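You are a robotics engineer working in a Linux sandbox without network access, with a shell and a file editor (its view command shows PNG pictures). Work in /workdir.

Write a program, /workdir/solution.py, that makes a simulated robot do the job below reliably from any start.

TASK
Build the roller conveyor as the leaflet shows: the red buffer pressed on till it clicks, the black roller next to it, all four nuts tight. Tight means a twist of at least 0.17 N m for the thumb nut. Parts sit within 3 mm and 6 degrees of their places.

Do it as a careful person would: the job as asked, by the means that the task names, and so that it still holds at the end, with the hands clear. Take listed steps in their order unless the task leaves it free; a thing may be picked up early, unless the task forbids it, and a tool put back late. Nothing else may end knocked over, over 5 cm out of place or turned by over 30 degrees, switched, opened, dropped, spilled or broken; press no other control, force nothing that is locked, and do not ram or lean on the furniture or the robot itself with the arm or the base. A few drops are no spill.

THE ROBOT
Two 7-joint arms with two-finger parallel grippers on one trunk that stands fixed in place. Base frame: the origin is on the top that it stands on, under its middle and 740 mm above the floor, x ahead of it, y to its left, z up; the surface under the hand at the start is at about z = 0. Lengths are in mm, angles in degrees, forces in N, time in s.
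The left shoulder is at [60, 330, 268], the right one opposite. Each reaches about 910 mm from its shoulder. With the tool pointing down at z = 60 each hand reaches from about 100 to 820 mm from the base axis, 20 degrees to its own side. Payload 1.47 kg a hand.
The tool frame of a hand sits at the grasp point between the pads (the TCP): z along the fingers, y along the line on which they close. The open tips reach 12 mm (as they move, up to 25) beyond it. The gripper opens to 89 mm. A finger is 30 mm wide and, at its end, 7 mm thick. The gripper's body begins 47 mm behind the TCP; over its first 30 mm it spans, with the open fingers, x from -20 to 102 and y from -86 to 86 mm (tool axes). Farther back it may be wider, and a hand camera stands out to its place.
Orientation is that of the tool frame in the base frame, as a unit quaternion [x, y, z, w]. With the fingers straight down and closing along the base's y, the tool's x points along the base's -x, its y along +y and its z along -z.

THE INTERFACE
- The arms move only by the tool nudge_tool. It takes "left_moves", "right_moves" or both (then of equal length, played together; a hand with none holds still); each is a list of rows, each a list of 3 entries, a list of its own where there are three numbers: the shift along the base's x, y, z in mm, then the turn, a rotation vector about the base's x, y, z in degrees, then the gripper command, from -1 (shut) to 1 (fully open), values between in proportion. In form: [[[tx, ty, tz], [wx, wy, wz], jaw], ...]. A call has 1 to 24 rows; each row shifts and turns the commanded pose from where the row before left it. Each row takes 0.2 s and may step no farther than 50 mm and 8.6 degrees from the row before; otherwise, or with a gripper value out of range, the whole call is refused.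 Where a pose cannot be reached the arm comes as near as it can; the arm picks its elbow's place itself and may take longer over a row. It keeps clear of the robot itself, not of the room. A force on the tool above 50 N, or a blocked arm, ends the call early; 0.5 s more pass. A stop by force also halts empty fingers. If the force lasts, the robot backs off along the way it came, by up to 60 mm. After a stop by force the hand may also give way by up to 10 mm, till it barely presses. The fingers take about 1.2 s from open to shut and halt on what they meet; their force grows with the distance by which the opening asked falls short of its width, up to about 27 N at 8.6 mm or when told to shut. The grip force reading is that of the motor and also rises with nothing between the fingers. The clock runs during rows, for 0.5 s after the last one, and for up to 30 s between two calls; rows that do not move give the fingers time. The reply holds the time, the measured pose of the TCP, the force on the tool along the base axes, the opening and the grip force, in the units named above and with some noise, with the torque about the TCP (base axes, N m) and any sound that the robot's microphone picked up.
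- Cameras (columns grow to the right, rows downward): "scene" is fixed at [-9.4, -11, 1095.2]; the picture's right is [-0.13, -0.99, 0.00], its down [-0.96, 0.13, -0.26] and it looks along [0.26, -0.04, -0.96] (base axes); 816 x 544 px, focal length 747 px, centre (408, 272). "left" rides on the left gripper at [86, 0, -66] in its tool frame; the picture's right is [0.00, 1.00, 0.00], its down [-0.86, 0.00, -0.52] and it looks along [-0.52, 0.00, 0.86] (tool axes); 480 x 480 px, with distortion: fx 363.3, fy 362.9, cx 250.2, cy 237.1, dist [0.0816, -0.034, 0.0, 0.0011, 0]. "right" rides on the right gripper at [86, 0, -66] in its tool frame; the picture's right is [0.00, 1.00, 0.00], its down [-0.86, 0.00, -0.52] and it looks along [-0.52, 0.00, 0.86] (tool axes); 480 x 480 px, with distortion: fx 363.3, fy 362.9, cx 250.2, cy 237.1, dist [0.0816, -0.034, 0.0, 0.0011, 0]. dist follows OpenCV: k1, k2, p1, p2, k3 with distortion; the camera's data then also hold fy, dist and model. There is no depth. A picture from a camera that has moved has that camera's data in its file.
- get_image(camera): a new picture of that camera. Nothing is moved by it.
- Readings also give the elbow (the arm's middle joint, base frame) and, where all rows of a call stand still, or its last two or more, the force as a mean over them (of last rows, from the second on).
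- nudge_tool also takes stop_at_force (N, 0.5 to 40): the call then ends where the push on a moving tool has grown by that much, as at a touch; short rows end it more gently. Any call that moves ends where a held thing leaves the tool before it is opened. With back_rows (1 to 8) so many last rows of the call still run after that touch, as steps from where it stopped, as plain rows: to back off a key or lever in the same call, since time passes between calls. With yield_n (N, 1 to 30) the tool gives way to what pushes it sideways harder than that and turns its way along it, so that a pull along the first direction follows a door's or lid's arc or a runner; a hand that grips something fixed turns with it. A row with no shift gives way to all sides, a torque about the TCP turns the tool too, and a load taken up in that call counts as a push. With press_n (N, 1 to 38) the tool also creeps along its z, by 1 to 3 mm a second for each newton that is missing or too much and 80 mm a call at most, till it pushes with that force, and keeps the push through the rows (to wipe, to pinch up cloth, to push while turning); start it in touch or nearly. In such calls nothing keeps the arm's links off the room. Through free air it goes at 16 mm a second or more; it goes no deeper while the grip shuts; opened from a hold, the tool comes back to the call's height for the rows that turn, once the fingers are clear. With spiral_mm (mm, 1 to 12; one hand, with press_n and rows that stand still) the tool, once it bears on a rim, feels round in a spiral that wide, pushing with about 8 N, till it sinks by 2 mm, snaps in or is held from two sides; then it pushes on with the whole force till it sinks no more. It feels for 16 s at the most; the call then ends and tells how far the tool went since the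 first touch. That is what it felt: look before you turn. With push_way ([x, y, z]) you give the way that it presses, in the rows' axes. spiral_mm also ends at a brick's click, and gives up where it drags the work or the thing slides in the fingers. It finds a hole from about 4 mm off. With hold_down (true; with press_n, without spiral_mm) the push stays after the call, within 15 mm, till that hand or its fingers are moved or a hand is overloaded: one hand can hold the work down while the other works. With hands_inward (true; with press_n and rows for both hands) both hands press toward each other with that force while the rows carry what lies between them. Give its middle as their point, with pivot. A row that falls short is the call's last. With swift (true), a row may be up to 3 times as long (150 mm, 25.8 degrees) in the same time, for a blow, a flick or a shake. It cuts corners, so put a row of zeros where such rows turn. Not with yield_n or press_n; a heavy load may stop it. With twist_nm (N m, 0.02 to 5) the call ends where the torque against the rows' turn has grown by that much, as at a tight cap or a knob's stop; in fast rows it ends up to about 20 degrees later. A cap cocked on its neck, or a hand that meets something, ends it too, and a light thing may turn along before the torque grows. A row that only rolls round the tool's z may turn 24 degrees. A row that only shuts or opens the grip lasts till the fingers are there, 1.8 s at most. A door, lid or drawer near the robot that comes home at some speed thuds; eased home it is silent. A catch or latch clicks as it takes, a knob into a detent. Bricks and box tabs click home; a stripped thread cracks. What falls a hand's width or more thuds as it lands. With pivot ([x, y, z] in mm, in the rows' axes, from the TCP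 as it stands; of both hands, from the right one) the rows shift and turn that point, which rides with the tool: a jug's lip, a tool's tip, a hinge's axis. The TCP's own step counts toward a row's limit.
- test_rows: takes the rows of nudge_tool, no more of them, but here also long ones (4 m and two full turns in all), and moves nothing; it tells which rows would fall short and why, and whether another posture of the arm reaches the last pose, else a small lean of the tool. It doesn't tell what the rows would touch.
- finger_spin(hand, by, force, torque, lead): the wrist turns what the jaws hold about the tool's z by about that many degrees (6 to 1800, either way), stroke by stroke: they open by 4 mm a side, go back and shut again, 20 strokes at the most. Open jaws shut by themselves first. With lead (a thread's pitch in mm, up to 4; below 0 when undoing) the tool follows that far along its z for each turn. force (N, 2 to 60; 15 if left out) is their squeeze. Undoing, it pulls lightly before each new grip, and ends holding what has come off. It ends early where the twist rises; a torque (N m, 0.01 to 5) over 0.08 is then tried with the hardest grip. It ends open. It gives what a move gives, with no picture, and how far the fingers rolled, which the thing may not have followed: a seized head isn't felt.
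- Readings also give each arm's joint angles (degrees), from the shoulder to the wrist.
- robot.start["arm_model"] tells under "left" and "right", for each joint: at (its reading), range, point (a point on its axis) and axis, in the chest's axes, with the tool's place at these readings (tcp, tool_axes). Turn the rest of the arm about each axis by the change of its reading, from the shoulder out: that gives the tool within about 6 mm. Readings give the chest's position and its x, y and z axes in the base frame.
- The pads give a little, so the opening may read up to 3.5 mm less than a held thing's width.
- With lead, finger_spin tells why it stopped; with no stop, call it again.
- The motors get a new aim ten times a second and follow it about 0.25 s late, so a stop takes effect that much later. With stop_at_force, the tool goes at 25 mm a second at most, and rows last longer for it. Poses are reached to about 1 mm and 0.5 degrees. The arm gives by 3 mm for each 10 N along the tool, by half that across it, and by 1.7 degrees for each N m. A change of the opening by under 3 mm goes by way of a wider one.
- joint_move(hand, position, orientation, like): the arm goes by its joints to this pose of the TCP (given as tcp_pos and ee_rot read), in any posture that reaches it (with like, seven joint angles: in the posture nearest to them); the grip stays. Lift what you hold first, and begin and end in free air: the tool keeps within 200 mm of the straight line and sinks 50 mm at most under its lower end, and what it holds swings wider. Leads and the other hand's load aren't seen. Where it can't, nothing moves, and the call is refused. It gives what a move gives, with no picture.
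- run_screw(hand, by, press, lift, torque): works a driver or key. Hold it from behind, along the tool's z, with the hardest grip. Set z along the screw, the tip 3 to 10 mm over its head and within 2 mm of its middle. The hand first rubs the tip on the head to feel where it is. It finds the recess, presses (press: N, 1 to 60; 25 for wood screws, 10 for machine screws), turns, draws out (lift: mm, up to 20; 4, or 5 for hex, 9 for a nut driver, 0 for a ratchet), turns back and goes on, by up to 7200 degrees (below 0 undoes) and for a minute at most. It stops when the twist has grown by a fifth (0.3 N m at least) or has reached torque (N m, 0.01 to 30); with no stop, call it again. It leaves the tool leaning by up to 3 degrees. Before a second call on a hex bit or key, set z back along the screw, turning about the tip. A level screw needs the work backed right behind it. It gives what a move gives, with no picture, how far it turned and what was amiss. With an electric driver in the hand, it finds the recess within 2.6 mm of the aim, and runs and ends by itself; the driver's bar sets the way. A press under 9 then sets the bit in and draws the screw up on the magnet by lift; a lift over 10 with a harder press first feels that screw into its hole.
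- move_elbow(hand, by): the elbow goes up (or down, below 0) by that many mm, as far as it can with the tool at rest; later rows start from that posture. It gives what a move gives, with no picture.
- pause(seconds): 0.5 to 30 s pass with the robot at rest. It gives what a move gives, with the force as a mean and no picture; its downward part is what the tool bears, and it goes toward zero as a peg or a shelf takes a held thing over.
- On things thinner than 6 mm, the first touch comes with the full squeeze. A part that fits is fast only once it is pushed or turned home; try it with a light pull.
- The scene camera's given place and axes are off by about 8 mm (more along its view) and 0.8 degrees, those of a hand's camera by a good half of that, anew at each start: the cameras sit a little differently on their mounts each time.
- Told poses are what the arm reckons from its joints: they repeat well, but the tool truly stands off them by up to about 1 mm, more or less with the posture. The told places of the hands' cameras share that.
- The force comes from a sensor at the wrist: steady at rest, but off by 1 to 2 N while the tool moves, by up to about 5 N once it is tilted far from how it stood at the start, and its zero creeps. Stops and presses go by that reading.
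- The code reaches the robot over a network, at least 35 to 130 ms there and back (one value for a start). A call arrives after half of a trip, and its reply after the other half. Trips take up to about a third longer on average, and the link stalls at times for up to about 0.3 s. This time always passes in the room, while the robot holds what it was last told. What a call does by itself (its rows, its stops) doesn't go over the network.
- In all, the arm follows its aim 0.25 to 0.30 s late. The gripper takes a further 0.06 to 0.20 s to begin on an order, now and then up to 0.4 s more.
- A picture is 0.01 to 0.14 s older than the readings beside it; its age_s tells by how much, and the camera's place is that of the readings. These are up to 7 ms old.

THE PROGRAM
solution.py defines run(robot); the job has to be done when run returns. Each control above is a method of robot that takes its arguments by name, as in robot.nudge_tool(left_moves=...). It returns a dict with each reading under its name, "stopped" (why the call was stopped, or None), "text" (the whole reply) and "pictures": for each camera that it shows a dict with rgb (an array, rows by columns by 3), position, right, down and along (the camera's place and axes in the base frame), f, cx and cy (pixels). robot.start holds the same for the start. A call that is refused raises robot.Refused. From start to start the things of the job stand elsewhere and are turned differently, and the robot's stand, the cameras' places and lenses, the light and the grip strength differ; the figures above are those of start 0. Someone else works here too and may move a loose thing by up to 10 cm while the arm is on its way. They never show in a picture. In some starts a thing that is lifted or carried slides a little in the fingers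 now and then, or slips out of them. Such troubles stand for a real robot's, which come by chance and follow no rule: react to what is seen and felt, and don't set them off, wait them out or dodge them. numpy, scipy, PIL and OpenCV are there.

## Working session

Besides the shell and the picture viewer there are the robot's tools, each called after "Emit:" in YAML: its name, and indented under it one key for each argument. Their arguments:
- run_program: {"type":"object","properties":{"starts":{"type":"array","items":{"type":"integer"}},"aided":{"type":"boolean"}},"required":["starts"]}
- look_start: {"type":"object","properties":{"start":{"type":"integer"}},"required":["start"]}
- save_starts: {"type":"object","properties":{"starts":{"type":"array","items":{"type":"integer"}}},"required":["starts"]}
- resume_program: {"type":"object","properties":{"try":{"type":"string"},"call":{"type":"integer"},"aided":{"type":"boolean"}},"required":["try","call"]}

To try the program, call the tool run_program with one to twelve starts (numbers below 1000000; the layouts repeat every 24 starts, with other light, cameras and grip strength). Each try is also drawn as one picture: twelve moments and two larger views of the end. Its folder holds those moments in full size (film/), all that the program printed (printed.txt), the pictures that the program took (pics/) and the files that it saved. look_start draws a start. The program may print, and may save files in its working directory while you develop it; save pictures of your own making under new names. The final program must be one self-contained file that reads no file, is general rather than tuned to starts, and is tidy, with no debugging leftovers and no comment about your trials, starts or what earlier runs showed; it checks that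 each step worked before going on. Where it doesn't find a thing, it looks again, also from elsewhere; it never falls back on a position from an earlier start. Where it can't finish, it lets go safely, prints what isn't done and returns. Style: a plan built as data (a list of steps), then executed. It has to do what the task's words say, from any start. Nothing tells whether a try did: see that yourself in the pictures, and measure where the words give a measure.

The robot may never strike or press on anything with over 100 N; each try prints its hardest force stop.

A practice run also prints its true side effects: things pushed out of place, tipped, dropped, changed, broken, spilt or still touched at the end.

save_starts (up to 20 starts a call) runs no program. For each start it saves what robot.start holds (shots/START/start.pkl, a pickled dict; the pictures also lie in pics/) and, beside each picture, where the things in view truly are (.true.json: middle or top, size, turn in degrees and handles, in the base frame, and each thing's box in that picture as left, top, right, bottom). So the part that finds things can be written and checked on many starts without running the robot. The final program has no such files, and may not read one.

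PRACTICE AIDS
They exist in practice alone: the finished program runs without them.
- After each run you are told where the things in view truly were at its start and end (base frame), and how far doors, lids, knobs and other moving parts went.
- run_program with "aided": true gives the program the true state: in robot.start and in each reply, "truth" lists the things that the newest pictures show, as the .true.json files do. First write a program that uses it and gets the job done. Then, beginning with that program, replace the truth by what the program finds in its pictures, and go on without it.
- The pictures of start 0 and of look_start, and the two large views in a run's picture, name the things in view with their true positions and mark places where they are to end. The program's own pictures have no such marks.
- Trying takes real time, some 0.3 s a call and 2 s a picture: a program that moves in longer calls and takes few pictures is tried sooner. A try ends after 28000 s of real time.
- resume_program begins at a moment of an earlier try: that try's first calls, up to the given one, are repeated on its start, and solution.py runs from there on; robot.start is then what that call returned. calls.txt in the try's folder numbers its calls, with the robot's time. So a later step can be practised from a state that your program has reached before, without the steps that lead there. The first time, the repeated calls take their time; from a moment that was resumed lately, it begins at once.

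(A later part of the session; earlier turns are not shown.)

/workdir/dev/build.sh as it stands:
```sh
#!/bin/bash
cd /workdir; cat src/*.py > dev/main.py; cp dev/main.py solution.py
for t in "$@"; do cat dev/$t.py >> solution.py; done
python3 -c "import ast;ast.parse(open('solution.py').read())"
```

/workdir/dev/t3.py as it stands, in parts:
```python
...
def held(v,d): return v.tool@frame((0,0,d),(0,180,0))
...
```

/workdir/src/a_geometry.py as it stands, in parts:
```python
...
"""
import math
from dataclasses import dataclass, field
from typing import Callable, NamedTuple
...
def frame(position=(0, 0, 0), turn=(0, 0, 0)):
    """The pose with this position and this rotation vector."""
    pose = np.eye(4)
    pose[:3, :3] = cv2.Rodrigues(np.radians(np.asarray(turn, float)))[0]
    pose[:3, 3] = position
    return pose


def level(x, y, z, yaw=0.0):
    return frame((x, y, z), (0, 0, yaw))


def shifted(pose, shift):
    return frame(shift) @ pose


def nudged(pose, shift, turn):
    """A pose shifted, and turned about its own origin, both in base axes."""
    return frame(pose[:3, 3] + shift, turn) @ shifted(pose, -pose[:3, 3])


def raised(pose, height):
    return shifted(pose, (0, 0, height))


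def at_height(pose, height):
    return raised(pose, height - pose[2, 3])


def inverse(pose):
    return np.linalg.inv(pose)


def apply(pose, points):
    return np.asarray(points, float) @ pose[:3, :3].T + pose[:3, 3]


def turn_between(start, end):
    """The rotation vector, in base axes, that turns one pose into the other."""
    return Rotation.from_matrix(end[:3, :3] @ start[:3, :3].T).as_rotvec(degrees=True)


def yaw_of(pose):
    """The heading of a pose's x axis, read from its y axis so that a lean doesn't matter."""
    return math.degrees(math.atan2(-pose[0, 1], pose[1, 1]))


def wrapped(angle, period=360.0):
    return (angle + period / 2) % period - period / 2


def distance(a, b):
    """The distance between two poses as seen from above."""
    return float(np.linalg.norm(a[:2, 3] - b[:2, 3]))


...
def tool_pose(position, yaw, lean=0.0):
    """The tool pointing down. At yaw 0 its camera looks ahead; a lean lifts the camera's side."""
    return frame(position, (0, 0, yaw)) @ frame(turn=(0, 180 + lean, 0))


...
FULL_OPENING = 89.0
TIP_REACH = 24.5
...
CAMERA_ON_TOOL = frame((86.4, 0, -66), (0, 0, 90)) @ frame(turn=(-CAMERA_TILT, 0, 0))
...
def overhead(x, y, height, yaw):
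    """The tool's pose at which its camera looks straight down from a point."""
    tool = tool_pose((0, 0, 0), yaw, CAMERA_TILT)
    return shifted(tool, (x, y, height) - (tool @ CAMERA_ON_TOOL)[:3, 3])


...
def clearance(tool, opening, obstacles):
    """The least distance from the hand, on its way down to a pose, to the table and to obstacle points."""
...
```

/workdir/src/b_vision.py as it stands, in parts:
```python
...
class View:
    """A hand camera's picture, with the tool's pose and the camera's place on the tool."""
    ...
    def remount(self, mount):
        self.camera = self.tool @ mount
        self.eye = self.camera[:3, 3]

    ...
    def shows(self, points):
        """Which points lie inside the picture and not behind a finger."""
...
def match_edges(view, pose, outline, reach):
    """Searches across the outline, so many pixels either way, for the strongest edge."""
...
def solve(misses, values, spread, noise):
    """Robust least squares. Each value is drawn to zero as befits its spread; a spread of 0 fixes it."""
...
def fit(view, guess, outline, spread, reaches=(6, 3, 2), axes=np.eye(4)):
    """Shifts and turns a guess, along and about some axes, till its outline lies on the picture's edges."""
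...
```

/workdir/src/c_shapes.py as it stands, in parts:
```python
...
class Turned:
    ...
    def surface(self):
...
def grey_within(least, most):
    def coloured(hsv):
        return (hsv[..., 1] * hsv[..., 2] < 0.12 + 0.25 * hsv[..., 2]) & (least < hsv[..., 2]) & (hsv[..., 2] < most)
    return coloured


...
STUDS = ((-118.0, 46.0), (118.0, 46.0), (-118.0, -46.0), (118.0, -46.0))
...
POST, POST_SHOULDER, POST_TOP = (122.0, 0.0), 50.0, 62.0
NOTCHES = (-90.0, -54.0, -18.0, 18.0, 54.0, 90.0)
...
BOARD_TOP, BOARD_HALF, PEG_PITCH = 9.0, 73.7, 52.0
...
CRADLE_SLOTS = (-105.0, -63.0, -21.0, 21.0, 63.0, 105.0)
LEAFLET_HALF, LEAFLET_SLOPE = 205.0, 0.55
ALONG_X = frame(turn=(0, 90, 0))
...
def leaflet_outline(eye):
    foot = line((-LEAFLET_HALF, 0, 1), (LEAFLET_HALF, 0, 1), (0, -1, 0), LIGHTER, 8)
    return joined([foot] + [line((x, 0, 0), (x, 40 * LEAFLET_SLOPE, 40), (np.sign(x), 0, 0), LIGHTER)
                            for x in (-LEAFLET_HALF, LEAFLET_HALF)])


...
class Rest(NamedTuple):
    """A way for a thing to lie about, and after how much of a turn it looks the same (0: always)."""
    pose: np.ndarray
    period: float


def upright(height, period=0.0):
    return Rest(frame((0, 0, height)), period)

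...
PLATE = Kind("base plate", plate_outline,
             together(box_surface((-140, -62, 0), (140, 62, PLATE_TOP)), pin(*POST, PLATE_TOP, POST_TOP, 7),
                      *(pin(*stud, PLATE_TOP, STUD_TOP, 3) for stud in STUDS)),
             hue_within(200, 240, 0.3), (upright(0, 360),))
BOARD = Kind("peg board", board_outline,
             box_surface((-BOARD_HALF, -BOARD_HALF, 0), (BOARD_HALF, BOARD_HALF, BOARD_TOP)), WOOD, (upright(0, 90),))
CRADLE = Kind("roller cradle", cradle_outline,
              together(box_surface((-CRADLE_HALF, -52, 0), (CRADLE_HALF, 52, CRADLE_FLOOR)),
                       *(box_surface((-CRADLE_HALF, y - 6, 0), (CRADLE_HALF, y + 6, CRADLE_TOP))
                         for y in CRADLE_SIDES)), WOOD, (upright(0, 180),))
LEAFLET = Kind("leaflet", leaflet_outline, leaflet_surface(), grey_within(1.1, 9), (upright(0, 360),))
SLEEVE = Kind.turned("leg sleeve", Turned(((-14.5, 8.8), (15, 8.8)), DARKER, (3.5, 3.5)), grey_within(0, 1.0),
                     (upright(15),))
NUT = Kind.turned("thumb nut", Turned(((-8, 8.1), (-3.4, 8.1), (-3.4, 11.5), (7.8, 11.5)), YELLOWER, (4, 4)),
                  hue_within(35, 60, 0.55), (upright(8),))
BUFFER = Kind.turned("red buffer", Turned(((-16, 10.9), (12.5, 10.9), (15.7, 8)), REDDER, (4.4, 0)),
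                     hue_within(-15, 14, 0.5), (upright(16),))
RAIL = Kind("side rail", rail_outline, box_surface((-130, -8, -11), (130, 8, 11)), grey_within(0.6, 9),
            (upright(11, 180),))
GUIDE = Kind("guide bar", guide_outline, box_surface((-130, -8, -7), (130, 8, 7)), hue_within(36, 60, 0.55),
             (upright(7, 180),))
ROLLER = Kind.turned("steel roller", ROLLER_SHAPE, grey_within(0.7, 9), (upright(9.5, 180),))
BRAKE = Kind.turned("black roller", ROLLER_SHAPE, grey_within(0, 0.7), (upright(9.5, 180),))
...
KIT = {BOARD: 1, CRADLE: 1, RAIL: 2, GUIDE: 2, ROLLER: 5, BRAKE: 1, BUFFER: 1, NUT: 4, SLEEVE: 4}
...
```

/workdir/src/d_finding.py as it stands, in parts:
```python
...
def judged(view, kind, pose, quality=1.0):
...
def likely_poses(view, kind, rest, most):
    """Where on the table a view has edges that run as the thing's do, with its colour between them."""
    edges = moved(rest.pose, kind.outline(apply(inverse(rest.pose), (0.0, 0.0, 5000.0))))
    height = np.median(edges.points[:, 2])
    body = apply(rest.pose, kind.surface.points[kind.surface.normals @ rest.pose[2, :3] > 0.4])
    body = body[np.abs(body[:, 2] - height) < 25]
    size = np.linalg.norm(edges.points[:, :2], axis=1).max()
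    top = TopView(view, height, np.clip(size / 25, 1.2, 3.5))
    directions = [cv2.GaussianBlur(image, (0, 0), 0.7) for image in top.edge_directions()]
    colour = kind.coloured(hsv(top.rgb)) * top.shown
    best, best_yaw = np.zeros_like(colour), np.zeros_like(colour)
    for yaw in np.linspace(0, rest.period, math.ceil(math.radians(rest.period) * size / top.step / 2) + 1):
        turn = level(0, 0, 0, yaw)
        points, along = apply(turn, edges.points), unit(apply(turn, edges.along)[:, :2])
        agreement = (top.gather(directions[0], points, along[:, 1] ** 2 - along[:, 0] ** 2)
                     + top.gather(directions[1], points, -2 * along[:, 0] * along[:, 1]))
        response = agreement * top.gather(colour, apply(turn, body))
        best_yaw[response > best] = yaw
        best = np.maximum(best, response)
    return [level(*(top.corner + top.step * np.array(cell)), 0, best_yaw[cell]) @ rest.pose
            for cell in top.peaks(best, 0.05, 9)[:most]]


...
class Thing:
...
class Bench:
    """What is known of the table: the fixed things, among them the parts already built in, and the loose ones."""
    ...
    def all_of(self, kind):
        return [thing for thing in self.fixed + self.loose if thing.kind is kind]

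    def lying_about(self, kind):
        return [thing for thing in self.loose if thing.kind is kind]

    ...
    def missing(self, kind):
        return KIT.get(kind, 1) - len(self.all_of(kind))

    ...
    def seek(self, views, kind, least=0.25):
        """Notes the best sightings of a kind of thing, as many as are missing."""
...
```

View /workdir/view/a.png

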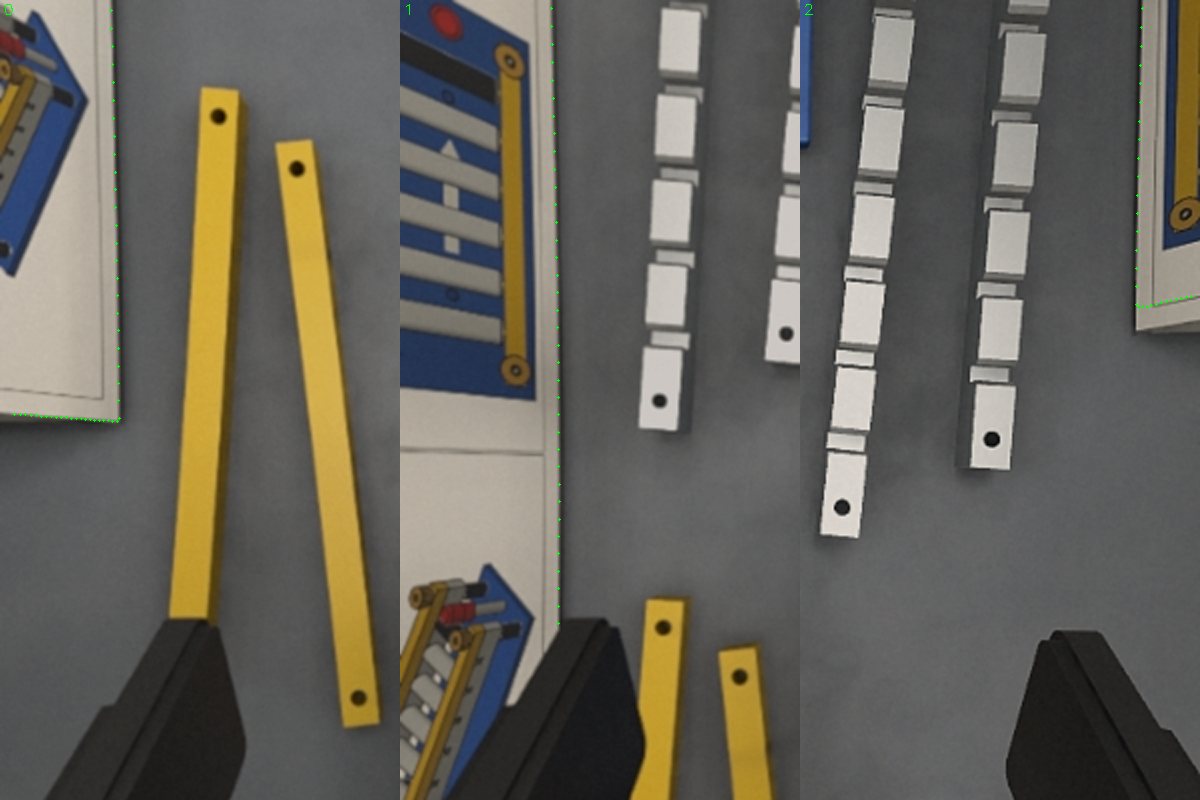

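```bash
cd /workdir && python3 - <<'E'
p='src/c_shapes.py';s=open(p).read()
s=s.replace("LEAFLET_HALF, LEAFLET_SLOPE = 205.0, 0.55","LEAFLET_HALF, LEAFLET_SLOPE = 210.0, 0.55")
s=s.replace("(x, 40 * LEAFLET_SLOPE, 40)","(x, 50 * LEAFLET_SLOPE, 50)")
s=s.replace('''    """A way for a thing to lie about, and after how much of a turn it looks the same (0: always)."""
    pose: np.ndarray
    period: float


def upright(height, period=0.0):
    return Rest(frame((0, 0, height)), period)''','''    """A way for a thing to lie about, and the span of the turns from there on that make it look different."""
    pose: np.ndarray
    span: float


def upright(height, span=0.0):
    return Rest(frame((0, 0, height)), span)''')
s=s.replace("grey_within(1.1, 9), (upright(0, 360),))","grey_within(1.1, 9),\n               (Rest(level(0, 0, 0, -110), 40),))")
open(p,'w').write(s)
p='src/d_finding.py';s=open(p).read()
s=s.replace("rest.period","rest.span")
open(p,'w').write(s)
E
cat > src/e_arm.py <<'E'
# ---------------------------------------------------------------------------------------------
# An arm
# ---------------------------------------------------------------------------------------------

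TRAVEL_HEIGHT = 150.0
LEAST_RADIUS = 178.0  # nearer than this to its own foot, an arm can't reach down to the table
HEADING_SPAN = 135.0  # how far the wrist turns either way from its middle heading


class Trouble(Exception):
    """A step did not go as it should."""


class Arm:
    """One arm with its gripper and camera. It keeps track of the pose that it was last told."""

    def __init__(self, robot, side):
        self.robot, self.side = robot, side
        self.outward = 1 if side == "left" else -1
        self.foot = level(60, 330 * self.outward, 0)
        self.middle_heading = 150.0 * self.outward
        self.parking = tool_pose((250, 560 * self.outward, 280), self.middle_heading)
        self.mount, self.plate, self.sounds = CAMERA_ON_TOOL, None, []
        self.read(robot.start)
        self.aim, self.gap = self.pose, FULL_OPENING

    def read(self, reply):
        self.pose = frame(reply[f"{self.side}_tcp_pos"])
        self.pose[:3, :3] = Rotation.from_quat(reply[f"{self.side}_ee_rot"]).as_matrix()
        self.opening = reply[f"{self.side}_opening"]
        self.force = np.array(reply[f"{self.side}_contact_force"])
        self.stopped = "out of reach" if "out of reach" in reply["text"] else reply.get("stopped")
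        self.sounds += re.findall(r"snap|click|pop|crack", str(reply.get("heard", "")))

    def heading(self, pose):
        """A tool pose's yaw, counted so that the wrist can turn straight from one to another."""
        return self.middle_heading + wrapped(yaw_of(pose) - self.middle_heading)

    def row(self, shift=(0, 0, 0), turn=(0, 0, 0)):
        return [[float(v) for v in shift], [float(v) for v in turn], 2 * self.gap / FULL_OPENING - 1]

    def rows_between(self, start, end, step, turn_step):
        yaws = self.heading(start), self.heading(end)
        tilts = [frame(turn=(0, 0, -yaw)) @ shifted(pose, -pose[:3, 3]) for yaw, pose in zip(yaws, (start, end))]
        shift, turn, tilt = end[:3, 3] - start[:3, 3], yaws[1] - yaws[0], turn_between(*tilts)
        count = math.ceil(max(np.linalg.norm(shift) / step, (abs(turn) + np.linalg.norm(tilt)) / turn_step, 1))
        poses = [level(*(start[:3, 3] + part * shift), yaws[0] + part * turn) @ frame(turn=part * tilt) @ tilts[0]
                 for part in np.linspace(0, 1, count + 1)]
        return [self.row(shift / count, turn_between(a, b)) for a, b in zip(poses, poses[1:])]

    def rows(self, poses, step, turn_step=8.4):
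        return [row for a, b in zip([self.aim, *poses], poses) for row in self.rows_between(a, b, step, turn_step)]

    def play(self, rows, **options):
        """Plays rows and tells whether they ran to their end."""
        for first in range(0, len(rows), 24):
            self.read(self.robot.nudge_tool(**{f"{self.side}_moves": rows[first:first + 24]}, **options))
            if self.stopped:
                self.aim = self.pose
                return False
        return True

    def attempt(self, *poses, step=45.0, rest=0, **options):
        """Moves through poses, rests for so many rows, and tells whether nothing stopped it."""
        rows = self.rows(poses, step) + [self.row()] * rest
        self.aim = poses[-1]
        if not self.play(rows, **options):
            return False
        drift = self.pose[:3, 3] - self.aim[:3, 3]
        self.aim = nudged(self.aim, 0.3 * drift, 0.3 * turn_between(self.aim, self.pose))
        return True

    def move(self, *poses, **options):
        if not self.attempt(*poses, **options):
            raise Trouble(f"the {self.side} arm was stopped ({self.stopped})")

    def way_to(self, goal):
        """The poses that lead up, over everything on the table, and down to a goal."""
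        up, over = (at_height(pose, max(pose[2, 3], TRAVEL_HEIGHT)) for pose in (self.aim, goal))
        return [pose for pose, end in ((up, self.aim), (over, goal)) if pose[2, 3] > end[2, 3] + 1] + [goal]

    def travel(self, goal, step=45.0):
        self.move(*self.way_to(goal), step=step, rest=3)

    def may_reach(self, pose):
        return (distance(pose, self.foot) >= LEAST_RADIUS
                and abs(self.heading(pose) - self.middle_heading) <= HEADING_SPAN)

    def reaches(self, goal, *onward):
        rows = self.rows(self.way_to(goal) + list(onward), 1000, 60)
        return "fall short" not in self.robot.test_rows(**{f"{self.side}_moves": rows})["text"]

    def grip(self, gap):
        self.gap = gap
        self.play([self.row()])

    def settle(self, goal, shift=0.35, turn=0.15):
        """Comes closer to a pose than one move does. The joints stick, so each try takes a run-up."""
        for _ in range(5):
            self.move(nudged(goal, (0, 0, 4), (0, 0, 1.5)), goal, rest=2)
            if distance(goal, self.pose) < shift and abs(turn_between(self.pose, goal)[2]) < turn:
                return

    def look(self):
        picture = self.robot.get_image(camera=self.side)["pictures"][self.side]
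        return View(picture, self.pose[:3, 3], self.opening, self.mount)

    def look_from(self, pose):
        self.travel(pose)
        return self.look()

    def park(self):
        if distance(self.aim, self.parking) > 20:
            self.travel(self.parking)


def calibrated(views, plate):
    """The camera's place on the tool and the plate's pose that explain several views of the plate."""
    def applied(values):
        for view in views:
            view.remount(CAMERA_ON_TOOL @ frame(values[:3], values[3:6]))
        return plate @ level(*values[6:8], 0, values[8])

    def misses(values):
        pose = applied(values)
        return np.concatenate([found.misses(view, pose) for view, found in zip(views, matches)])

    values = np.zeros(9)
    for reach in (20, 12, 8, 4, 3, 2):
        pose = applied(values)
        matches = [match_edges(view, pose, PLATE.outline, reach) for view in views]
        if None in matches:
            raise Trouble("the base plate is out of sight")
        values = solve(misses, values, (5, 5, 5, 0.6, 0.6, 0.6, 20, 20, 10), max(reach / 4, 0.4))
    if np.mean(np.abs(misses(values)) < 1.5) < 0.8:
        raise Trouble("the views of the base plate don't agree")
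    return CAMERA_ON_TOOL @ frame(values[:3], values[3:6]), applied(values)


E
sed -i 's/^import math$/import math\nimport re/; s/from dataclasses import dataclass, field/from dataclasses import dataclass/' src/a_geometry.py
cat > src/f_handling.py <<'E'
# ---------------------------------------------------------------------------------------------
# Ways to take hold of things
# ---------------------------------------------------------------------------------------------

class Grasp(NamedTuple):
    """The tool's pose in a thing's frame, the width held, the opening to come with, and how unwelcome it is."""
    tool: np.ndarray
    width: float
    gap: float
    cost: float = 0.0


ANY_WAY, EITHER_WAY = tuple(range(0, 360, 15)), (0, 180)


def round_grasps(height, width):
    return [Grasp(tool_pose((0, 0, height), yaw), width, width + 10) for yaw in ANY_WAY]


def bar_grasps(heights, offsets):
    """Grasps from the middle towards the camera's side, so that the camera sees most of the bar."""
    return [Grasp(level(0, 0, 0, yaw) @ tool_pose((-offset, 0, height), 0), 16, 23,
                  abs(offset - offsets[0]) / 15 + (height - heights[0]) / 3)
            for yaw in EITHER_WAY for height in heights for offset in offsets]


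def peg_grasps():
    """Grasps across two neighbouring pegs of the board."""
    return [Grasp(level(0, 0, 0, turn) @ tool_pose((x, PEG_PITCH / 2, BOARD_TOP + 24), yaw), PEG_PITCH + 5, 70,
                  abs(x) / 50)
            for turn in (0, 90, 180, 270) for x in (-PEG_PITCH, 0, PEG_PITCH) for yaw in EITHER_WAY]


ROLLER_GRASPS = [Grasp(tool_pose((0, 0, 17), yaw), 19, 27) for yaw in EITHER_WAY]
GRASPS = {
    SLEEVE: round_grasps(21, 18),
    BUFFER: round_grasps(17, 22),
    NUT: round_grasps(19.5, 24),
    RAIL: bar_grasps((18, 22), (40, 25, 55)),
    GUIDE: bar_grasps((23.5,), (40, 20, 60, 80, 100)),
    ROLLER: ROLLER_GRASPS,
    BRAKE: ROLLER_GRASPS,
    BOARD: peg_grasps(),
}


class Fitting(NamedTuple):
    """How a part goes in: how far it slides after it first meets its place, and the turns that make no difference."""
    depth: float
    turns: tuple
    release: float


FITTINGS = {
    SLEEVE: Fitting(78, ANY_WAY, 28),
    RAIL: Fitting(48, EITHER_WAY, 24),
    ROLLER: Fitting(9, EITHER_WAY, 23.5),
    BRAKE: Fitting(9, EITHER_WAY, 23.5),
    BUFFER: Fitting(12, ANY_WAY, 32),
    GUIDE: Fitting(26, EITHER_WAY, 23),
    NUT: Fitting(6, ANY_WAY, 32),
}
# Where a part is offered in turn if it doesn't go in: shifts along the tool's x and y, and a turn.
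OFFERS = ((0, 0, 0), (0, 0, 0), (0.9, 0, 0), (-0.9, 0, 0), (0, 0.8, 0), (0, -0.8, 0), (0, 0, 0.4), (0, 0, -0.4),
          (1.8, 0, 0), (-1.8, 0, 0), (1, 1, 0), (-1, -1, 0), (1, -1, 0), (-1, 1, 0))


@dataclass
class Load:
    """A part in the fingers, with its pose in the tool's frame."""
    kind: Kind
    held: np.ndarray
    width: float


def squared(held, grasp):
    """A thing's pose in the tool's frame, once the pads have centred it and turned it parallel to themselves."""
    result = inverse(grasp.tool)
    result[[0, 2], 3] = held[[0, 2], 3]
    return result


def in_hand(view, load):
    """Where a held part is now. A picture tells depth poorly, so it has moved down or tilted only if that shows."""
    guess = view.tool @ load.held
    steady, slid = (judged(view, load.kind, *fit(view, guess, load.kind.outline, spread, reaches, view.tool))
                    for spread, reaches in (((2, 0.3, 0, 0, 0.3, 0.1), (7, 3, 2)),
                                            ((5, 0.3, 5, 0, 8, 0.1), (18, 12, 7, 3, 2))))
    return slid if slid.likeness > steady.likeness + 0.08 else steady


# ---------------------------------------------------------------------------------------------
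# The work
# ---------------------------------------------------------------------------------------------

# Points to look down from (x, y, height, yaw): over the whole table, and closer for what wasn't found from there.
WIDE_STATIONS = ((400, 230, 420, 180), (430, 0, 420, 180), (400, -230, 420, 180))
CLOSE_STATIONS = tuple((x, y, 300, 180) for x, ys in ((330, (380, 130, -130, -380)), (460, (-300, 0, 300))) for y in ys)
# Poses for calibrating a camera: ahead of and beside the plate's middle, and the heading.
CALIBRATION = ((40, 85, 20), (40, -75, 20), (0, -25, 90), (0, 115, 90), (-10, 0, 180), (0, -95, 265))
LOOK_HEIGHT = 50.0
TIGHT = 0.25  # N m
THREAD_PITCH, THREAD_TURNS = 1.0, 6.0


class Builder:
    """The skills that the plan's steps call on."""

    def __init__(self, robot):
        self.robot = robot
        self.left, self.right = Arm(robot, "left"), Arm(robot, "right")
        self.arm, self.load = self.left, None
        self.bench = Bench()
        self.slid = {BOARD: np.zeros(3), CRADLE: np.zeros(3)}

    def use(self, arm):
        (self.right if arm is self.left else self.left).park()
        self.arm = arm
        return arm

    def nearer_arm(self, thing):
        return self.left if thing.pose[1, 3] > 20 else self.right

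    # Looking

    def look_round(self, stations):
        arm = self.arm
        arm.gap = FULL_OPENING
        if abs(arm.aim[1, 3] - stations[-1][1]) < abs(arm.aim[1, 3] - stations[0][1]):
            stations = stations[::-1]
        return [arm.look_from(overhead(*station)) for station in stations
                if station[1] * arm.outward > -320]

    def find_plate(self):
        self.use(self.left)
        for stations in (WIDE_STATIONS[1:2], WIDE_STATIONS, CLOSE_STATIONS):
            self.bench.seek(self.look_round(stations), PLATE)
            if not self.bench.missing(PLATE):
                return
        raise Trouble("the base plate isn't to be seen")

    def calibrate(self, side):
        arm = self.use(getattr(self, side))
        plate = self.bench.all_of(PLATE)[0]
        x, y, _ = plate.pose[:3, 3]
        views = [arm.look_from(tool_pose((x + ahead, y + beside * arm.outward, 160), yaw * arm.outward))
                 for ahead, beside, yaw in CALIBRATION]
        arm.mount, arm.plate = calibrated(views, plate.pose)
        plate.pose = arm.plate

    def survey(self):
        """Finds all loose things anew."""
        bench = self.bench
        bench.loose = []
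        views = self.look_round(WIDE_STATIONS)
        for kind in (LEAFLET, BOARD, CRADLE, RAIL, GUIDE):
            bench.seek(views, kind, 0.15)
        if any(bench.missing(kind) for kind in KIT):
            views = self.look_round(CLOSE_STATIONS)
            for kind in KIT:
                bench.seek(views, kind)

    # Taking hold

    def best_grasp(self, arm, things, carry=(0, 0, 0)):
        """The thing and the grasp with the most room, of those that the arm reaches and can then carry so far."""
        options = []
        for thing in things:
            obstacles = self.bench.obstacles(thing)
            for grasp in GRASPS[thing.kind]:
                tool = thing.pose @ grasp.tool
                if arm.may_reach(tool) and arm.may_reach(shifted(tool, carry)):
                    room = min(clearance(tool, opening, obstacles) for opening in (grasp.gap, grasp.width))
                    strain = abs(arm.heading(tool) - 110 * arm.outward) / 100
                    if room > 0.5:
                        options.append((grasp.cost + strain + 2 * max(3.5 - room, 0), thing, grasp))
        for _, thing, grasp in sorted(options, key=lambda option: option[0])[:12]:
            tool = thing.pose @ grasp.tool
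            if arm.reaches(tool, shifted(tool, carry)):
                return thing, grasp
        return None

    def take_hold(self, thing, grasp):
        arm = self.arm
        arm.gap = grasp.gap
        view = arm.look_from(raised(thing.pose @ grasp.tool, LOOK_HEIGHT))
        sighting = refit(view, thing.kind, thing.pose, (12, 6, 3, 2))
        if sighting.likeness < 0.2 or distance(sighting.pose, thing.pose) > 8:
            raise Trouble(f"the {thing.kind.name} isn't where it was")
        thing.pose = sighting.pose
        goal = thing.pose @ grasp.tool
        arm.move(raised(goal, 30), goal, step=5, rest=1, stop_at_force=5)
        arm.grip(0)
        if abs(arm.opening - grasp.width) > 3:
            raise Trouble(f"the fingers missed the {thing.kind.name}")

    def let_go(self, gap):
        self.arm.grip(gap)
        self.load = None
        self.arm.move(raised(self.arm.aim, LOOK_HEIGHT), step=20, rest=2)

    def fetch(self, kind):
        """Picks up a part of a kind, after drawing its holder out if that stands too near the arm's foot."""
        things = self.bench.lying_about(kind)
        if not things:
            raise Trouble(f"no {kind.name} is to be seen")
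        arm = self.use(self.nearer_arm(things[0]))
        choice = self.best_grasp(arm, things)
        if choice is None and things[0].holder:
            self.slide(things[0].holder, self.way_out(arm, things[0].holder))
            choice = self.best_grasp(arm, self.bench.lying_about(kind))
        if choice is None:
            raise Trouble(f"the fingers can't get at the {kind.name}")
        thing, grasp = choice
        self.take_hold(thing, grasp)
        self.load = Load(kind, squared(inverse(arm.pose) @ thing.pose, grasp), grasp.width)
        self.bench.loose.remove(thing)
        arm.move(raised(arm.aim, 20), step=5, stop_at_force=10)

    # Holders

    def way_out(self, arm, holder):
        """The shortest free shift of a holder that brings all that it holds within an arm's reach."""
        contents = self.bench.contents(holder)
        others = KDTree(self.bench.obstacles(holder, *contents)[:, :2])
        points = holder.points[::3, :2]
        least_room = min(6.0, others.query(points)[0].min() - 0.5)
        for length in range(20, 150, 10):
            for angle in sorted(range(-90, 91, 10), key=abs):
                shift = apply(level(0, 0, 0, angle), (length, 0, 0))
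                if (all(distance(shifted(t.pose, shift), arm.foot) > LEAST_RADIUS + 12 for t in contents)
                        and all(others.query(points + part * shift[:2])[0].min() > least_room
                                for part in (1, 0.75, 0.5, 0.25))):
                    return shift
        raise Trouble(f"there is no room to draw the {holder.kind.name} out")

    def slide(self, holder, shift):
        """Slides the board by its pegs, or the cradle by the roller that is nearest its middle."""
        arm = self.use(self.nearer_arm(holder))
        handles = [holder] if holder.kind in GRASPS else sorted(self.bench.contents(holder),
                                                                key=lambda t: distance(t.pose, holder.pose))
        choice = next(filter(None, (self.best_grasp(arm, [handle], shift) for handle in handles)), None)
        if choice is None:
            raise Trouble(f"the {holder.kind.name} offers no hold")
        self.take_hold(*choice)
        start = arm.pose
        arm.attempt(shifted(arm.aim, shift), step=5, rest=2, stop_at_force=25)
        gone = (arm.pose - start)[:3, 3] * (1, 1, 0)
        self.slid[holder.kind] += gone
        self.let_go(choice[1].gap)

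        before, expected = holder.pose, shifted(holder.pose, gone)
        arm.gap = FULL_OPENING
        view = arm.look_from(overhead(expected[0, 3] + 70, expected[1, 3], 330, 180))
        sighting = refit(view, holder.kind, expected, (12, 6, 3, 2))
        if sighting.likeness < 0.2 or np.linalg.norm(shift - gone) > 8:
            raise Trouble(f"the {holder.kind.name} didn't slide as it should")
        for thing in [holder] + self.bench.contents(holder):
            thing.pose = sighting.pose @ inverse(before) @ thing.pose

    def put_back(self, kind):
        if np.linalg.norm(self.slid[kind]) > 15:
            if self.bench.missing(kind):
                raise Trouble(f"the {kind.name} isn't to be seen")
            self.slide(self.bench.all_of(kind)[0], -self.slid[kind])

    # Putting in

    def check_load(self):
        arm, load = self.arm, self.load
        if abs(arm.opening - load.width) > 4:
            raise Trouble(f"the {load.kind.name} has slipped from the fingers")
        view = arm.look()
        sighting = in_hand(view, load)
        if sighting.likeness < 0.15:
            raise Trouble(f"the {load.kind.name} sits askew in the fingers")
        load.held = inverse(view.tool) @ sighting.pose

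    def best_turn(self, place):
        """A place, turned so that the hand has the most room there and little to turn."""
        arm, load, fitting = self.arm, self.load, FITTINGS[self.load.kind]
        obstacles = self.bench.obstacles()

        def cost(turned):
            tool = turned @ inverse(load.held)
            turn = abs(arm.heading(tool) - arm.heading(arm.aim))
            return 100 * (not arm.may_reach(tool)) + turn / 90 - min(clearance(tool, fitting.release, obstacles), 3)

        return min((place @ level(0, 0, 0, turn) for turn in fitting.turns), key=cost)

    def lower(self, goal, depth):
        """Lowers the held part from just above where it meets its place, and tells whether it went home."""
        arm = self.arm

        def down_to(height, step, force):
            return arm.attempt(at_height(arm.aim, goal[2, 3] + height), step=step, stop_at_force=force)

        if down_to(max(depth - 6, -1), 1.5, 3) and depth > 15:
            down_to(4, 5, 6)
        for _ in range(3):
            height = arm.pose[2, 3] - goal[2, 3]
            if height > depth - 2.5 or (height < 1.5 and (arm.stopped or height < -3)):
                break
            down_to(min(height, 0) - 2, 2, 5)
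        return arm.pose[2, 3] - goal[2, 3] < 2

    def install(self, kind, place_on_plate):
        self.fetch(kind)
        arm, load, fitting = self.arm, self.load, FITTINGS[kind]
        place = self.best_turn(arm.plate @ place_on_plate)
        arm.travel(raised(place @ inverse(load.held), fitting.depth + 14), step=30)
        for along, across, turn in OFFERS:
            self.check_load()
            goal = place @ inverse(load.held)
            goal = nudged(goal, apply(level(0, 0, 0, yaw_of(goal)), (along, across, 0)), (0, 0, turn))
            arm.settle(raised(goal, fitting.depth + 3), turn=0.15 if fitting.turns is EITHER_WAY else 2)
            if self.lower(goal, fitting.depth):
                break
            arm.move(at_height(arm.aim, goal[2, 3] + fitting.depth + 8), step=5, rest=2)
        else:
            raise Trouble(f"the {kind.name} doesn't go into its place")
        self.let_go(fitting.release)
        sighting = refit(arm.look(), kind, place)
        if sighting.colour < 0.2:
            raise Trouble(f"the {kind.name} isn't in its place")
        self.bench.fixed.append(Thing(kind, place))

    def press_home(self):
        """Presses on the buffer with shut fingers, unless it has clicked already."""
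        arm = self.arm
        for force in (20, 35):
            if arm.sounds[-1:] not in (["snap"], ["click"]):
                top = self.bench.all_of(BUFFER)[0].pose[:3, 3] + (0, 0, 16 + TIP_REACH)
                above = tool_pose(top + (0, 0, 15), yaw_of(arm.aim))
                arm.move(at_height(arm.aim, max(arm.aim[2, 3], above[2, 3])))
                arm.grip(0)
                arm.move(above)
                arm.attempt(raised(above, -17), step=2, stop_at_force=4)
                arm.play([arm.row()] * 10, press_n=force)
                arm.aim = arm.pose
                arm.move(above, step=10)
        if arm.sounds[-1:] not in (["snap"], ["click"]):
            raise Trouble("the buffer hasn't clicked")

    def tighten(self, stud):
        """Runs a nut down in long strokes with a light grip, then tightens it with the hardest one."""
        arm = self.use(self.left)
        nut = min(self.bench.all_of(NUT), key=lambda t: distance(t.pose, arm.plate @ level(*stud, 0)))
        start = tool_pose(apply(arm.plate, (*stud, 104)), arm.middle_heading + HEADING_SPAN)
        arm.gap = 32
        arm.move(at_height(start, arm.aim[2, 3]) if distance(start, arm.aim) < 5 else arm.way_to(start)[-2])
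        arm.move(start, step=5, rest=1, stop_at_force=5)
        for _ in range(14):
            arm.gap = 18
            arm.grip(18)
            if abs(arm.opening - 23.5) > 2.5:
                raise Trouble("the fingers missed the nut")
            rolls = [arm.row((0, 0, -THREAD_PITCH * 24 / 360), (0, 0, -24))] * 11
            seated = not arm.play(rolls, twist_nm=0.1)
            arm.aim, arm.gap = arm.pose, 32
            back = (arm.middle_heading if seated else arm.heading(start)) - arm.heading(arm.pose)
            count = math.ceil(abs(back) / 24) or 1
            shift = [arm.row(start[:3, 3] - arm.pose[:3, 3])]
            arm.play([arm.row()] + [arm.row(turn=(0, 0, back / count))] * count + shift)
            if seated:
                break
        reply = self.robot.finger_spin(hand=arm.side, by=360, lead=THREAD_PITCH, torque=TIGHT)
        arm.read(reply)
        arm.aim = arm.pose
        tight = "torque asked for" in str(arm.stopped)
        self.let_go(32)
        if not tight:
            raise Trouble("the nut isn't tight")
        nut.pose = raised(nut.pose, -THREAD_PITCH * THREAD_TURNS)

    # Getting over trouble

    def set_down(self):
        """Stands the held part on the nearest free spot of the table."""
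        arm, load = self.arm, self.load
        obstacles = self.bench.obstacles()
        others = KDTree(obstacles[:, :2])
        yaw = yaw_of(arm.aim @ load.held)
        spots = [level(x, y, 0, yaw) @ load.kind.rests[0].pose
                 for x in range(200, 480, 20) for y in range(-480, 481, 20)]
        for spot in sorted(spots, key=lambda pose: distance(pose, arm.aim)):
            goal = spot @ inverse(load.held)
            if (arm.may_reach(goal) and others.query(apply(spot, load.kind.surface.points)[:, :2])[0].min() > 20
                    and clearance(goal, load.width + 12, obstacles) > 1 and arm.reaches(goal)):
                arm.travel(raised(goal, 25), step=30)
                arm.attempt(raised(goal, -3), step=3, stop_at_force=4)
                return

    def clear_hand(self):
        """Lets go of whatever the hand holds, without dropping it, and lifts the hand clear."""
        arm = self.arm
        if self.load and arm.opening > 4:
            self.set_down()
        self.let_go(min(max(arm.opening + 6, 24), FULL_OPENING))

    def retire(self):
        for arm in (self.left, self.right):
            arm.park()


E
cat > src/g_plan.py <<'E'
# ---------------------------------------------------------------------------------------------
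# The plan
# ---------------------------------------------------------------------------------------------

class Step(NamedTuple):
    name: str
    skill: Callable
    arguments: tuple = ()


def installing(kind, places):
    return [Step(f"{kind.name} {number} of {len(places)}", Builder.install, (kind, place))
            for number, place in enumerate(places, 1)]


def fastening(number, stud):
    return [Step(f"thumb nut {number} on its stud", Builder.install, (NUT, level(*stud, 88))),
            Step(f"thumb nut {number} tight", Builder.tighten, (stud,))]


SIDES = (46.0, -46.0)
PREPARATION = [
    Step("find the base plate", Builder.find_plate),
    Step("calibrate the left camera", Builder.calibrate, ("left",)),
    Step("calibrate the right camera", Builder.calibrate, ("right",)),
    Step("find the parts", Builder.survey),
]
ASSEMBLY = [
    *installing(SLEEVE, [level(*stud, 23) for stud in STUDS]),
    *installing(RAIL, [level(0, y, 49) for y in SIDES]),
    *installing(ROLLER, [level(x, 0, 54, 90) for x in NOTCHES[:-1]]),
    Step("roller cradle back in its place", Builder.put_back, (CRADLE,)),
    *installing(BRAKE, [level(NOTCHES[-1], 0, 54, 90)]),
    *installing(BUFFER, [level(*POST, 66)]),
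    Step("red buffer pressed till it clicks", Builder.press_home),
    *installing(GUIDE, [level(0, y, 67) for y in SIDES]),
    *(step for number, stud in enumerate(STUDS, 1) for step in fastening(number, stud)),
    Step("peg board back in its place", Builder.put_back, (BOARD,)),
]
PLAN = PREPARATION + ASSEMBLY
ATTEMPTS = 4


def carry_out(builder, step):
    """Does a step, with a clear hand and a new look round after each trouble. Tells whether it is done."""
    for attempt in range(ATTEMPTS):
        try:
            if attempt:
                builder.clear_hand()
                if builder.right.plate is not None:
                    builder.survey()
            step.skill(builder, *step.arguments)
            return True
        except (Trouble, builder.robot.Refused) as trouble:
            print(f"{step.name}: {trouble}")
    return False


def run(robot):
    builder = Builder(robot)
    undone = list(PLAN)
    while undone and carry_out(builder, undone[0]):
        undone.pop(0)
    try:
        if undone:
            builder.clear_hand()
        builder.retire()
    except (Trouble, robot.Refused) as trouble:
        print(f"clearing the hands: {trouble}")
    print("Not done: " + "; ".join(step.name for step in undone) if undone else "The conveyor is built.")
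E
cat > dev/rec.py <<'E'


# ---- dev recorder ----
import pickle as _pk, time as _time, os as _os, traceback as _tb
np.set_printoptions(suppress=True, precision=2, linewidth=200)
_out = open('out.txt', 'w')
def P(*a): print(*a, file=_out, flush=True)
def xyz(T): return np.r_[T[:3, 3], yaw_of(T)].round(2)
class Rec:
    def __init__(s, robot, n=0):
        s._r = robot; s.start = robot.start; s.Refused = robot.Refused; s.n = n; s.f = open('calls.pkl', 'wb'); s.clock = 0
    def __getattr__(s, name):
        def call(**k):
            t = _time.time(); r = getattr(s._r, name)(**k); s.n += name != 'test_rows' or _COUNT_TESTS; s.clock = r.get('clock', s.clock)
            _pk.dump((name, k, dict({a: b for a, b in r.items() if a != 'pictures'}, wall=_time.time()-t, n=s.n)), s.f); s.f.flush()
            if name == 'test_rows' and 'fall short' in r['text']: P('    test_rows', r['text'][:150])
            if r.get('heard'): P('    HEARD', r['heard'])
            if r.get('stopped') and name != 'test_rows' and 'as much as was asked' not in r['stopped']: P('    STOP', s.n, r['stopped'][:130])
            return r
        return call
_COUNT_TESTS = True
_vf = open('views.pkl', 'wb')
_nv = [0]
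def _look(self):
    pic = self.robot.get_image(camera=self.side)["pictures"][self.side]
    _pk.dump(dict(pic=pic, tcp=self.pose[:3, 3], opening=self.opening, mount=self.mount, side=self.side, call=self.robot.n), _vf); _vf.flush()
    v = View(pic, self.pose[:3, 3], self.opening, self.mount); v.number = _nv[0]; _nv[0] += 1
    return v
Arm.look = _look
_KINDS = {k.name: k for k in (*KIT, PLATE, LEAFLET)}
class _Pickler(_pk.Pickler):
    def persistent_id(s, o): return ('kind', o.name) if isinstance(o, Kind) else ('robot', '') if isinstance(o, Rec) else None
def _plain(b):
    things = b.bench.fixed + b.bench.loose
    T = lambda t: (t.kind.name, t.pose, things.index(t.holder) if t.holder in things else None)
    return dict(n=b.robot.n, arms=[{k: v for k, v in vars(a).items() if k != 'robot'} for a in (b.left, b.right)], arm=b.arm.side,
                fixed=[T(t) for t in b.bench.fixed], loose=[T(t) for t in b.bench.loose], slid={k.name: v for k, v in b.slid.items()})
def _restore(b, d):
    b.robot.n = d['n']
    for a, s in zip((b.left, b.right), d['arms']): vars(a).update(s)
    b.arm = getattr(b, d['arm']); L = [Thing(_KINDS[k], p) for k, p, h in d['fixed'] + d['loose']]
    for t, (k, p, h) in zip(L, d['fixed'] + d['loose']): t.holder = None if h is None else L[h]
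    b.bench.fixed, b.bench.loose = L[:len(d['fixed'])], L[len(d['fixed']):]; b.slid = {_KINDS[k]: v for k, v in d['slid'].items()}
_lf = open('looks.pkl', 'wb')
def _note(what, view, kind, guess, s):
    _pk.dump(dict(what=what, view=view.number, kind=kind.name, guess=guess, pose=s.pose, s=tuple(s[1:])), _lf); _lf.flush()
_quiet = [0]
_refit = refit
def refit(view, kind, guess, *a):
    s = _refit(view, kind, guess, *a)
    if not _quiet[0]:
        P(f'   v{view.number} refit {kind.name}', xyz(s.pose), 'd', (s.pose - guess)[:2, 3].round(1), np.round(s[1:], 2)); _note('refit', view, kind, guess, s)
    return s
_in_hand = in_hand
def in_hand(view, load):
    s = _in_hand(view, load); h = inverse(view.tool) @ s.pose
    P(f'   v{view.number} held', load.held[:3, 3], '->', h[:3, 3], turn_between(load.held, h), np.round(s[1:], 2), view.opening); _note('held', view, load.kind, view.tool @ load.held, s)
    return s
def _wrap(cls, name, after, quiet=False):
    f = getattr(cls, name)
    def g(self, *a, **k):
        _quiet[0] += quiet
        try: r = f(self, *a, **k)
        finally: _quiet[0] -= quiet
        after(self, r, *a); return r
    setattr(cls, name, g)
_wrap(Bench, 'seek', lambda s, r, v, k, *a: P('   seek', k.name, [w.number for w in v], [xyz(t.pose).round(1).tolist() for t in s.all_of(k) if t in s.loose or k not in KIT], 'missing', s.missing(k)), True)
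_wrap(Bench, 'look_into', lambda s, r, v, h: P('   pockets', [(t.kind.name[:7], *t.pose[:2, 3].round().astype(int).tolist()) for t in s.contents(h)]))
_wrap(Builder, 'best_grasp', lambda s, r, *a: P('   grasp', r and (r[0].kind.name, xyz(r[0].pose @ r[1].tool), r[1].cost)))
_wrap(Builder, 'take_hold', lambda s, r, t, g: P('   hold', xyz(s.arm.pose), s.arm.opening, s.arm.force))
_wrap(Builder, 'lower', lambda s, r, g, d: P('   lower', r, 'off', (s.arm.pose - g)[:3, 3], turn_between(g, s.arm.pose)[2].round(2), 'F', s.arm.force, 'goal', xyz(g)))
_wrap(Builder, 'way_out', lambda s, r, *a: P('   way out', r))
_carry_out, _print = carry_out, print
def print(*a, **k):
    _print(*a, **k)
    if 'file' not in k: _print('!!!', *a, file=_out, flush=True)
_T0 = _time.time()
def carry_out(builder, step):
    i = [s is step for s in _PLAN].index(True)
    _pk.dump(_plain(builder), open(f'state{i}.pkl', 'wb'))
    P(f'== {i} {step.name}  call {builder.robot.n} clock {builder.robot.clock} wall {_time.time() - _T0:.0f}')
    return _carry_out(builder, step)
_PLAN, _run, _init = list(PLAN), run, Builder.__init__
def run(robot):
    global PLAN
    cfg = eval(open('/workdir/dev/config.txt').read())
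    PLAN = _PLAN[cfg.get('first', 0):cfg.get('last', 99)]
    if cfg.get('only'): PLAN = [_PLAN[i] for i in cfg['only']]
    if cfg.get('state'):
        def init(self, r): _init(self, r); _restore(self, _pk.load(open('/workdir/runs/' + cfg['state'] + '.pkl', 'rb')))
        Builder.__init__ = init
    r = Rec(robot)
    try: _run(r)
    except Exception: P(_tb.format_exc()); raise
    P('END clock', r.clock, 'wall', round(_time.time() - _T0))
E
sed -i "s/def P(\*a): print(\*a, file=_out, flush=True)/def P(*a): print(*a, file=_out, flush=True)/" dev/rec.py
echo "dict(last=6)" > dev/config.txt; dev/build.sh rec; python3 -c "
import os;os.chdir('/tmp');import sys;sys.path.insert(0,'/workdir');import solution as s;print([ (i,x.name) for i,x in enumerate(s.PLAN)])"
```

```text
[(0, 'find the base plate'), (1, 'calibrate the left camera'), (2, 'calibrate the right camera'), (3, 'find the parts'), (4, 'leg sleeve 1 of 4'), (5, 'leg sleeve 2 of 4'), (6, 'leg sleeve 3 of 4'), (7, 'leg sleeve 4 of 4'), (8, 'side rail 1 of 2'), (9, 'side rail 2 of 2'), (10, 'steel roller 1 of 5'), (11, 'steel roller 2 of 5'), (12, 'steel roller 3 of 5'), (13, 'steel roller 4 of 5'), (14, 'steel roller 5 of 5'), (15, 'roller cradle back in its place'), (16, 'black roller 1 of 1'), (17, 'red buffer 1 of 1'), (18, 'red buffer pressed till it clicks'), (19, 'guide bar 1 of 2'), (20, 'guide bar 2 of 2'), (21, 'thumb nut 1 on its stud'), (22, 'thumb nut 1 tight'), (23, 'thumb nut 2 on its stud'), (24, 'thumb nut 2 tight'), (25, 'thumb nut 3 on its stud'), (26, 'thumb nut 3 tight'), (27, 'thumb nut 4 on its stud'), (28, 'thumb nut 4 tight'), (29, 'peg board back in its place')]
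```

```bash
cd /workdir && echo "dict(last=9)" > dev/config.txt
```

```text
(no output)
```

Emit:
run_program:
  starts: [7,18]

```text
start 7: the program ran to its end; ended at 303 s after 155 calls; force stops 0; side effects: none; picture: runs/016_start7/film.png
truly, at the start (base frame, mm): leg sleeve middle [244.0, 265.0, 24.0], turned -63.0 degrees; leg sleeve middle [244.0, 381.0, 24.0], turned -63.0 degrees; leg sleeve middle [267.0, 334.0, 24.0], turned -63.0 degrees; leg sleeve middle [290.0, 288.0, 24.0], turned -63.0 degrees; side rail middle [407.0, -165.0, 11.0], turned -88.0 degrees; guide bar middle [422.0, 251.0, 7.0], turned -102.0 degrees; side rail middle [456.0, -125.0, 11.0], turned -88.0 degrees; guide bar middle [482.0, 200.0, 7.0], turned -90.0 degrees; steel roller middle [276.0, -171.0, 18.0], turned -102.0 degrees; steel roller middle [267.0, -212.0, 18.0], turned -102.0 degrees; steel roller middle [249.0, -294.0, 18.0], turned -102.0 degrees; steel roller middle [240.0, -336.0, 18.0], turned -102.0 degrees; steel roller middle [231.0, -377.0, 18.0], turned -102.0 degrees; brake roller middle [258.0, -253.0, 18.0], turned -102.0 degrees; thumb nut middle [151.0, 334.0, 17.0], turned -63.0 degrees; thumb nut middle [174.0, 288.0, 17.0], turned -63.0 degrees
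truly, at the end (base frame, mm): leg sleeve middle [348.0, 163.0, 23.0], turned -60.0 degrees; leg sleeve middle [257.0, -72.0, 23.0], turned -44.0 degrees; leg sleeve middle [256.0, 164.0, 23.0], turned -60.0 degrees; leg sleeve middle [348.0, -73.0, 23.0], turned -75.0 degrees; side rail middle [407.0, -165.0, 11.0], turned -88.0 degrees; guide bar middle [422.0, 251.0, 7.0], turned -102.0 degrees; side rail middle [348.0, 46.0, 49.0], turned -90.0 degrees; guide bar middle [482.0, 200.0, 7.0], turned -90.0 degrees; steel roller middle [276.0, -171.0, 18.0], turned -102.0 degrees; steel roller middle [267.0, -212.0, 18.0], turned -102.0 degrees; steel roller middle [249.0, -294.0, 18.0], turned -102.0 degrees; steel roller middle [240.0, -336.0, 18.0], turned -102.0 degrees; steel roller middle [231.0, -377.0, 18.0], turned -102.0 degrees; brake roller middle [258.0, -253.0, 18.0], turned -102.0 degrees; thumb nut middle [150.0, 334.0, 17.0], turned -63.0 degrees; thumb nut middle [174.0, 288.0, 17.0], turned -63.0 degrees
leg sleeve 4 of 4: no leg sleeve is to be seen
The conveyor is built.

start 18: the program ran to its end; ended at 234 s after 126 calls; force stops 0; side effects: none; picture: runs/016_start18/film.png
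truly, at the start (base frame, mm): leg sleeve middle [217.0, 239.0, 24.0], turned -86.0 degrees; leg sleeve middle [261.0, 346.0, 24.0], turned -86.0 degrees; leg sleeve middle [265.0, 294.0, 24.0], turned -86.0 degrees; leg sleeve middle [269.0, 242.0, 24.0], turned -86.0 degrees; side rail middle [416.0, -83.0, 11.0], turned -87.0 degrees; guide bar middle [405.0, 268.0, 7.0], turned -87.0 degrees; side rail middle [460.0, -76.0, 11.0], turned -90.0 degrees; guide bar middle [464.0, 208.0, 7.0], turned -89.0 degrees; steel roller middle [274.0, -156.0, 18.0], turned -113.0 degrees; steel roller middle [258.0, -194.0, 18.0], turned -113.0 degrees; steel roller middle [226.0, -272.0, 18.0], turned -113.0 degrees; steel roller middle [210.0, -311.0, 18.0], turned -113.0 degrees; steel roller middle [193.0, -349.0, 18.0], turned -113.0 degrees; brake roller middle [242.0, -233.0, 18.0], turned -113.0 degrees; thumb nut middle [158.0, 338.0, 17.0], turned -86.0 degrees; thumb nut middle [162.0, 286.0, 17.0], turned -86.0 degrees
truly, at the end (base frame, mm): leg sleeve middle [348.0, 164.0, 23.0], turned -95.0 degrees; leg sleeve middle [256.0, -73.0, 23.0], turned -110.0 degrees; leg sleeve middle [256.0, 163.0, 23.0], turned -94.0 degrees; leg sleeve middle [348.0, -73.0, 23.0], turned -94.0 degrees; side rail middle [416.0, -83.0, 11.0], turned -87.0 degrees; guide bar middle [405.0, 268.0, 7.0], turned -87.0 degrees; side rail middle [348.0, 46.0, 49.0], turned -90.0 degrees; guide bar middle [464.0, 208.0, 7.0], turned -89.0 degrees; steel roller middle [274.0, -156.0, 18.0], turned -113.0 degrees; steel roller middle [258.0, -194.0, 18.0], turned -113.0 degrees; steel roller middle [226.0, -272.0, 18.0], turned -113.0 degrees; steel roller middle [210.0, -311.0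, 18.0], turned -113.0 degrees; steel roller middle [193.0, -349.0, 18.0], turned -113.0 degrees; brake roller middle [242.0, -233.0, 18.0], turned -113.0 degrees; thumb nut middle [162.0, 286.0, 17.0], turned -86.0 degrees; thumb nut middle [166.0, 235.0, 17.0], turned -86.0 degrees
The conveyor is built.
```

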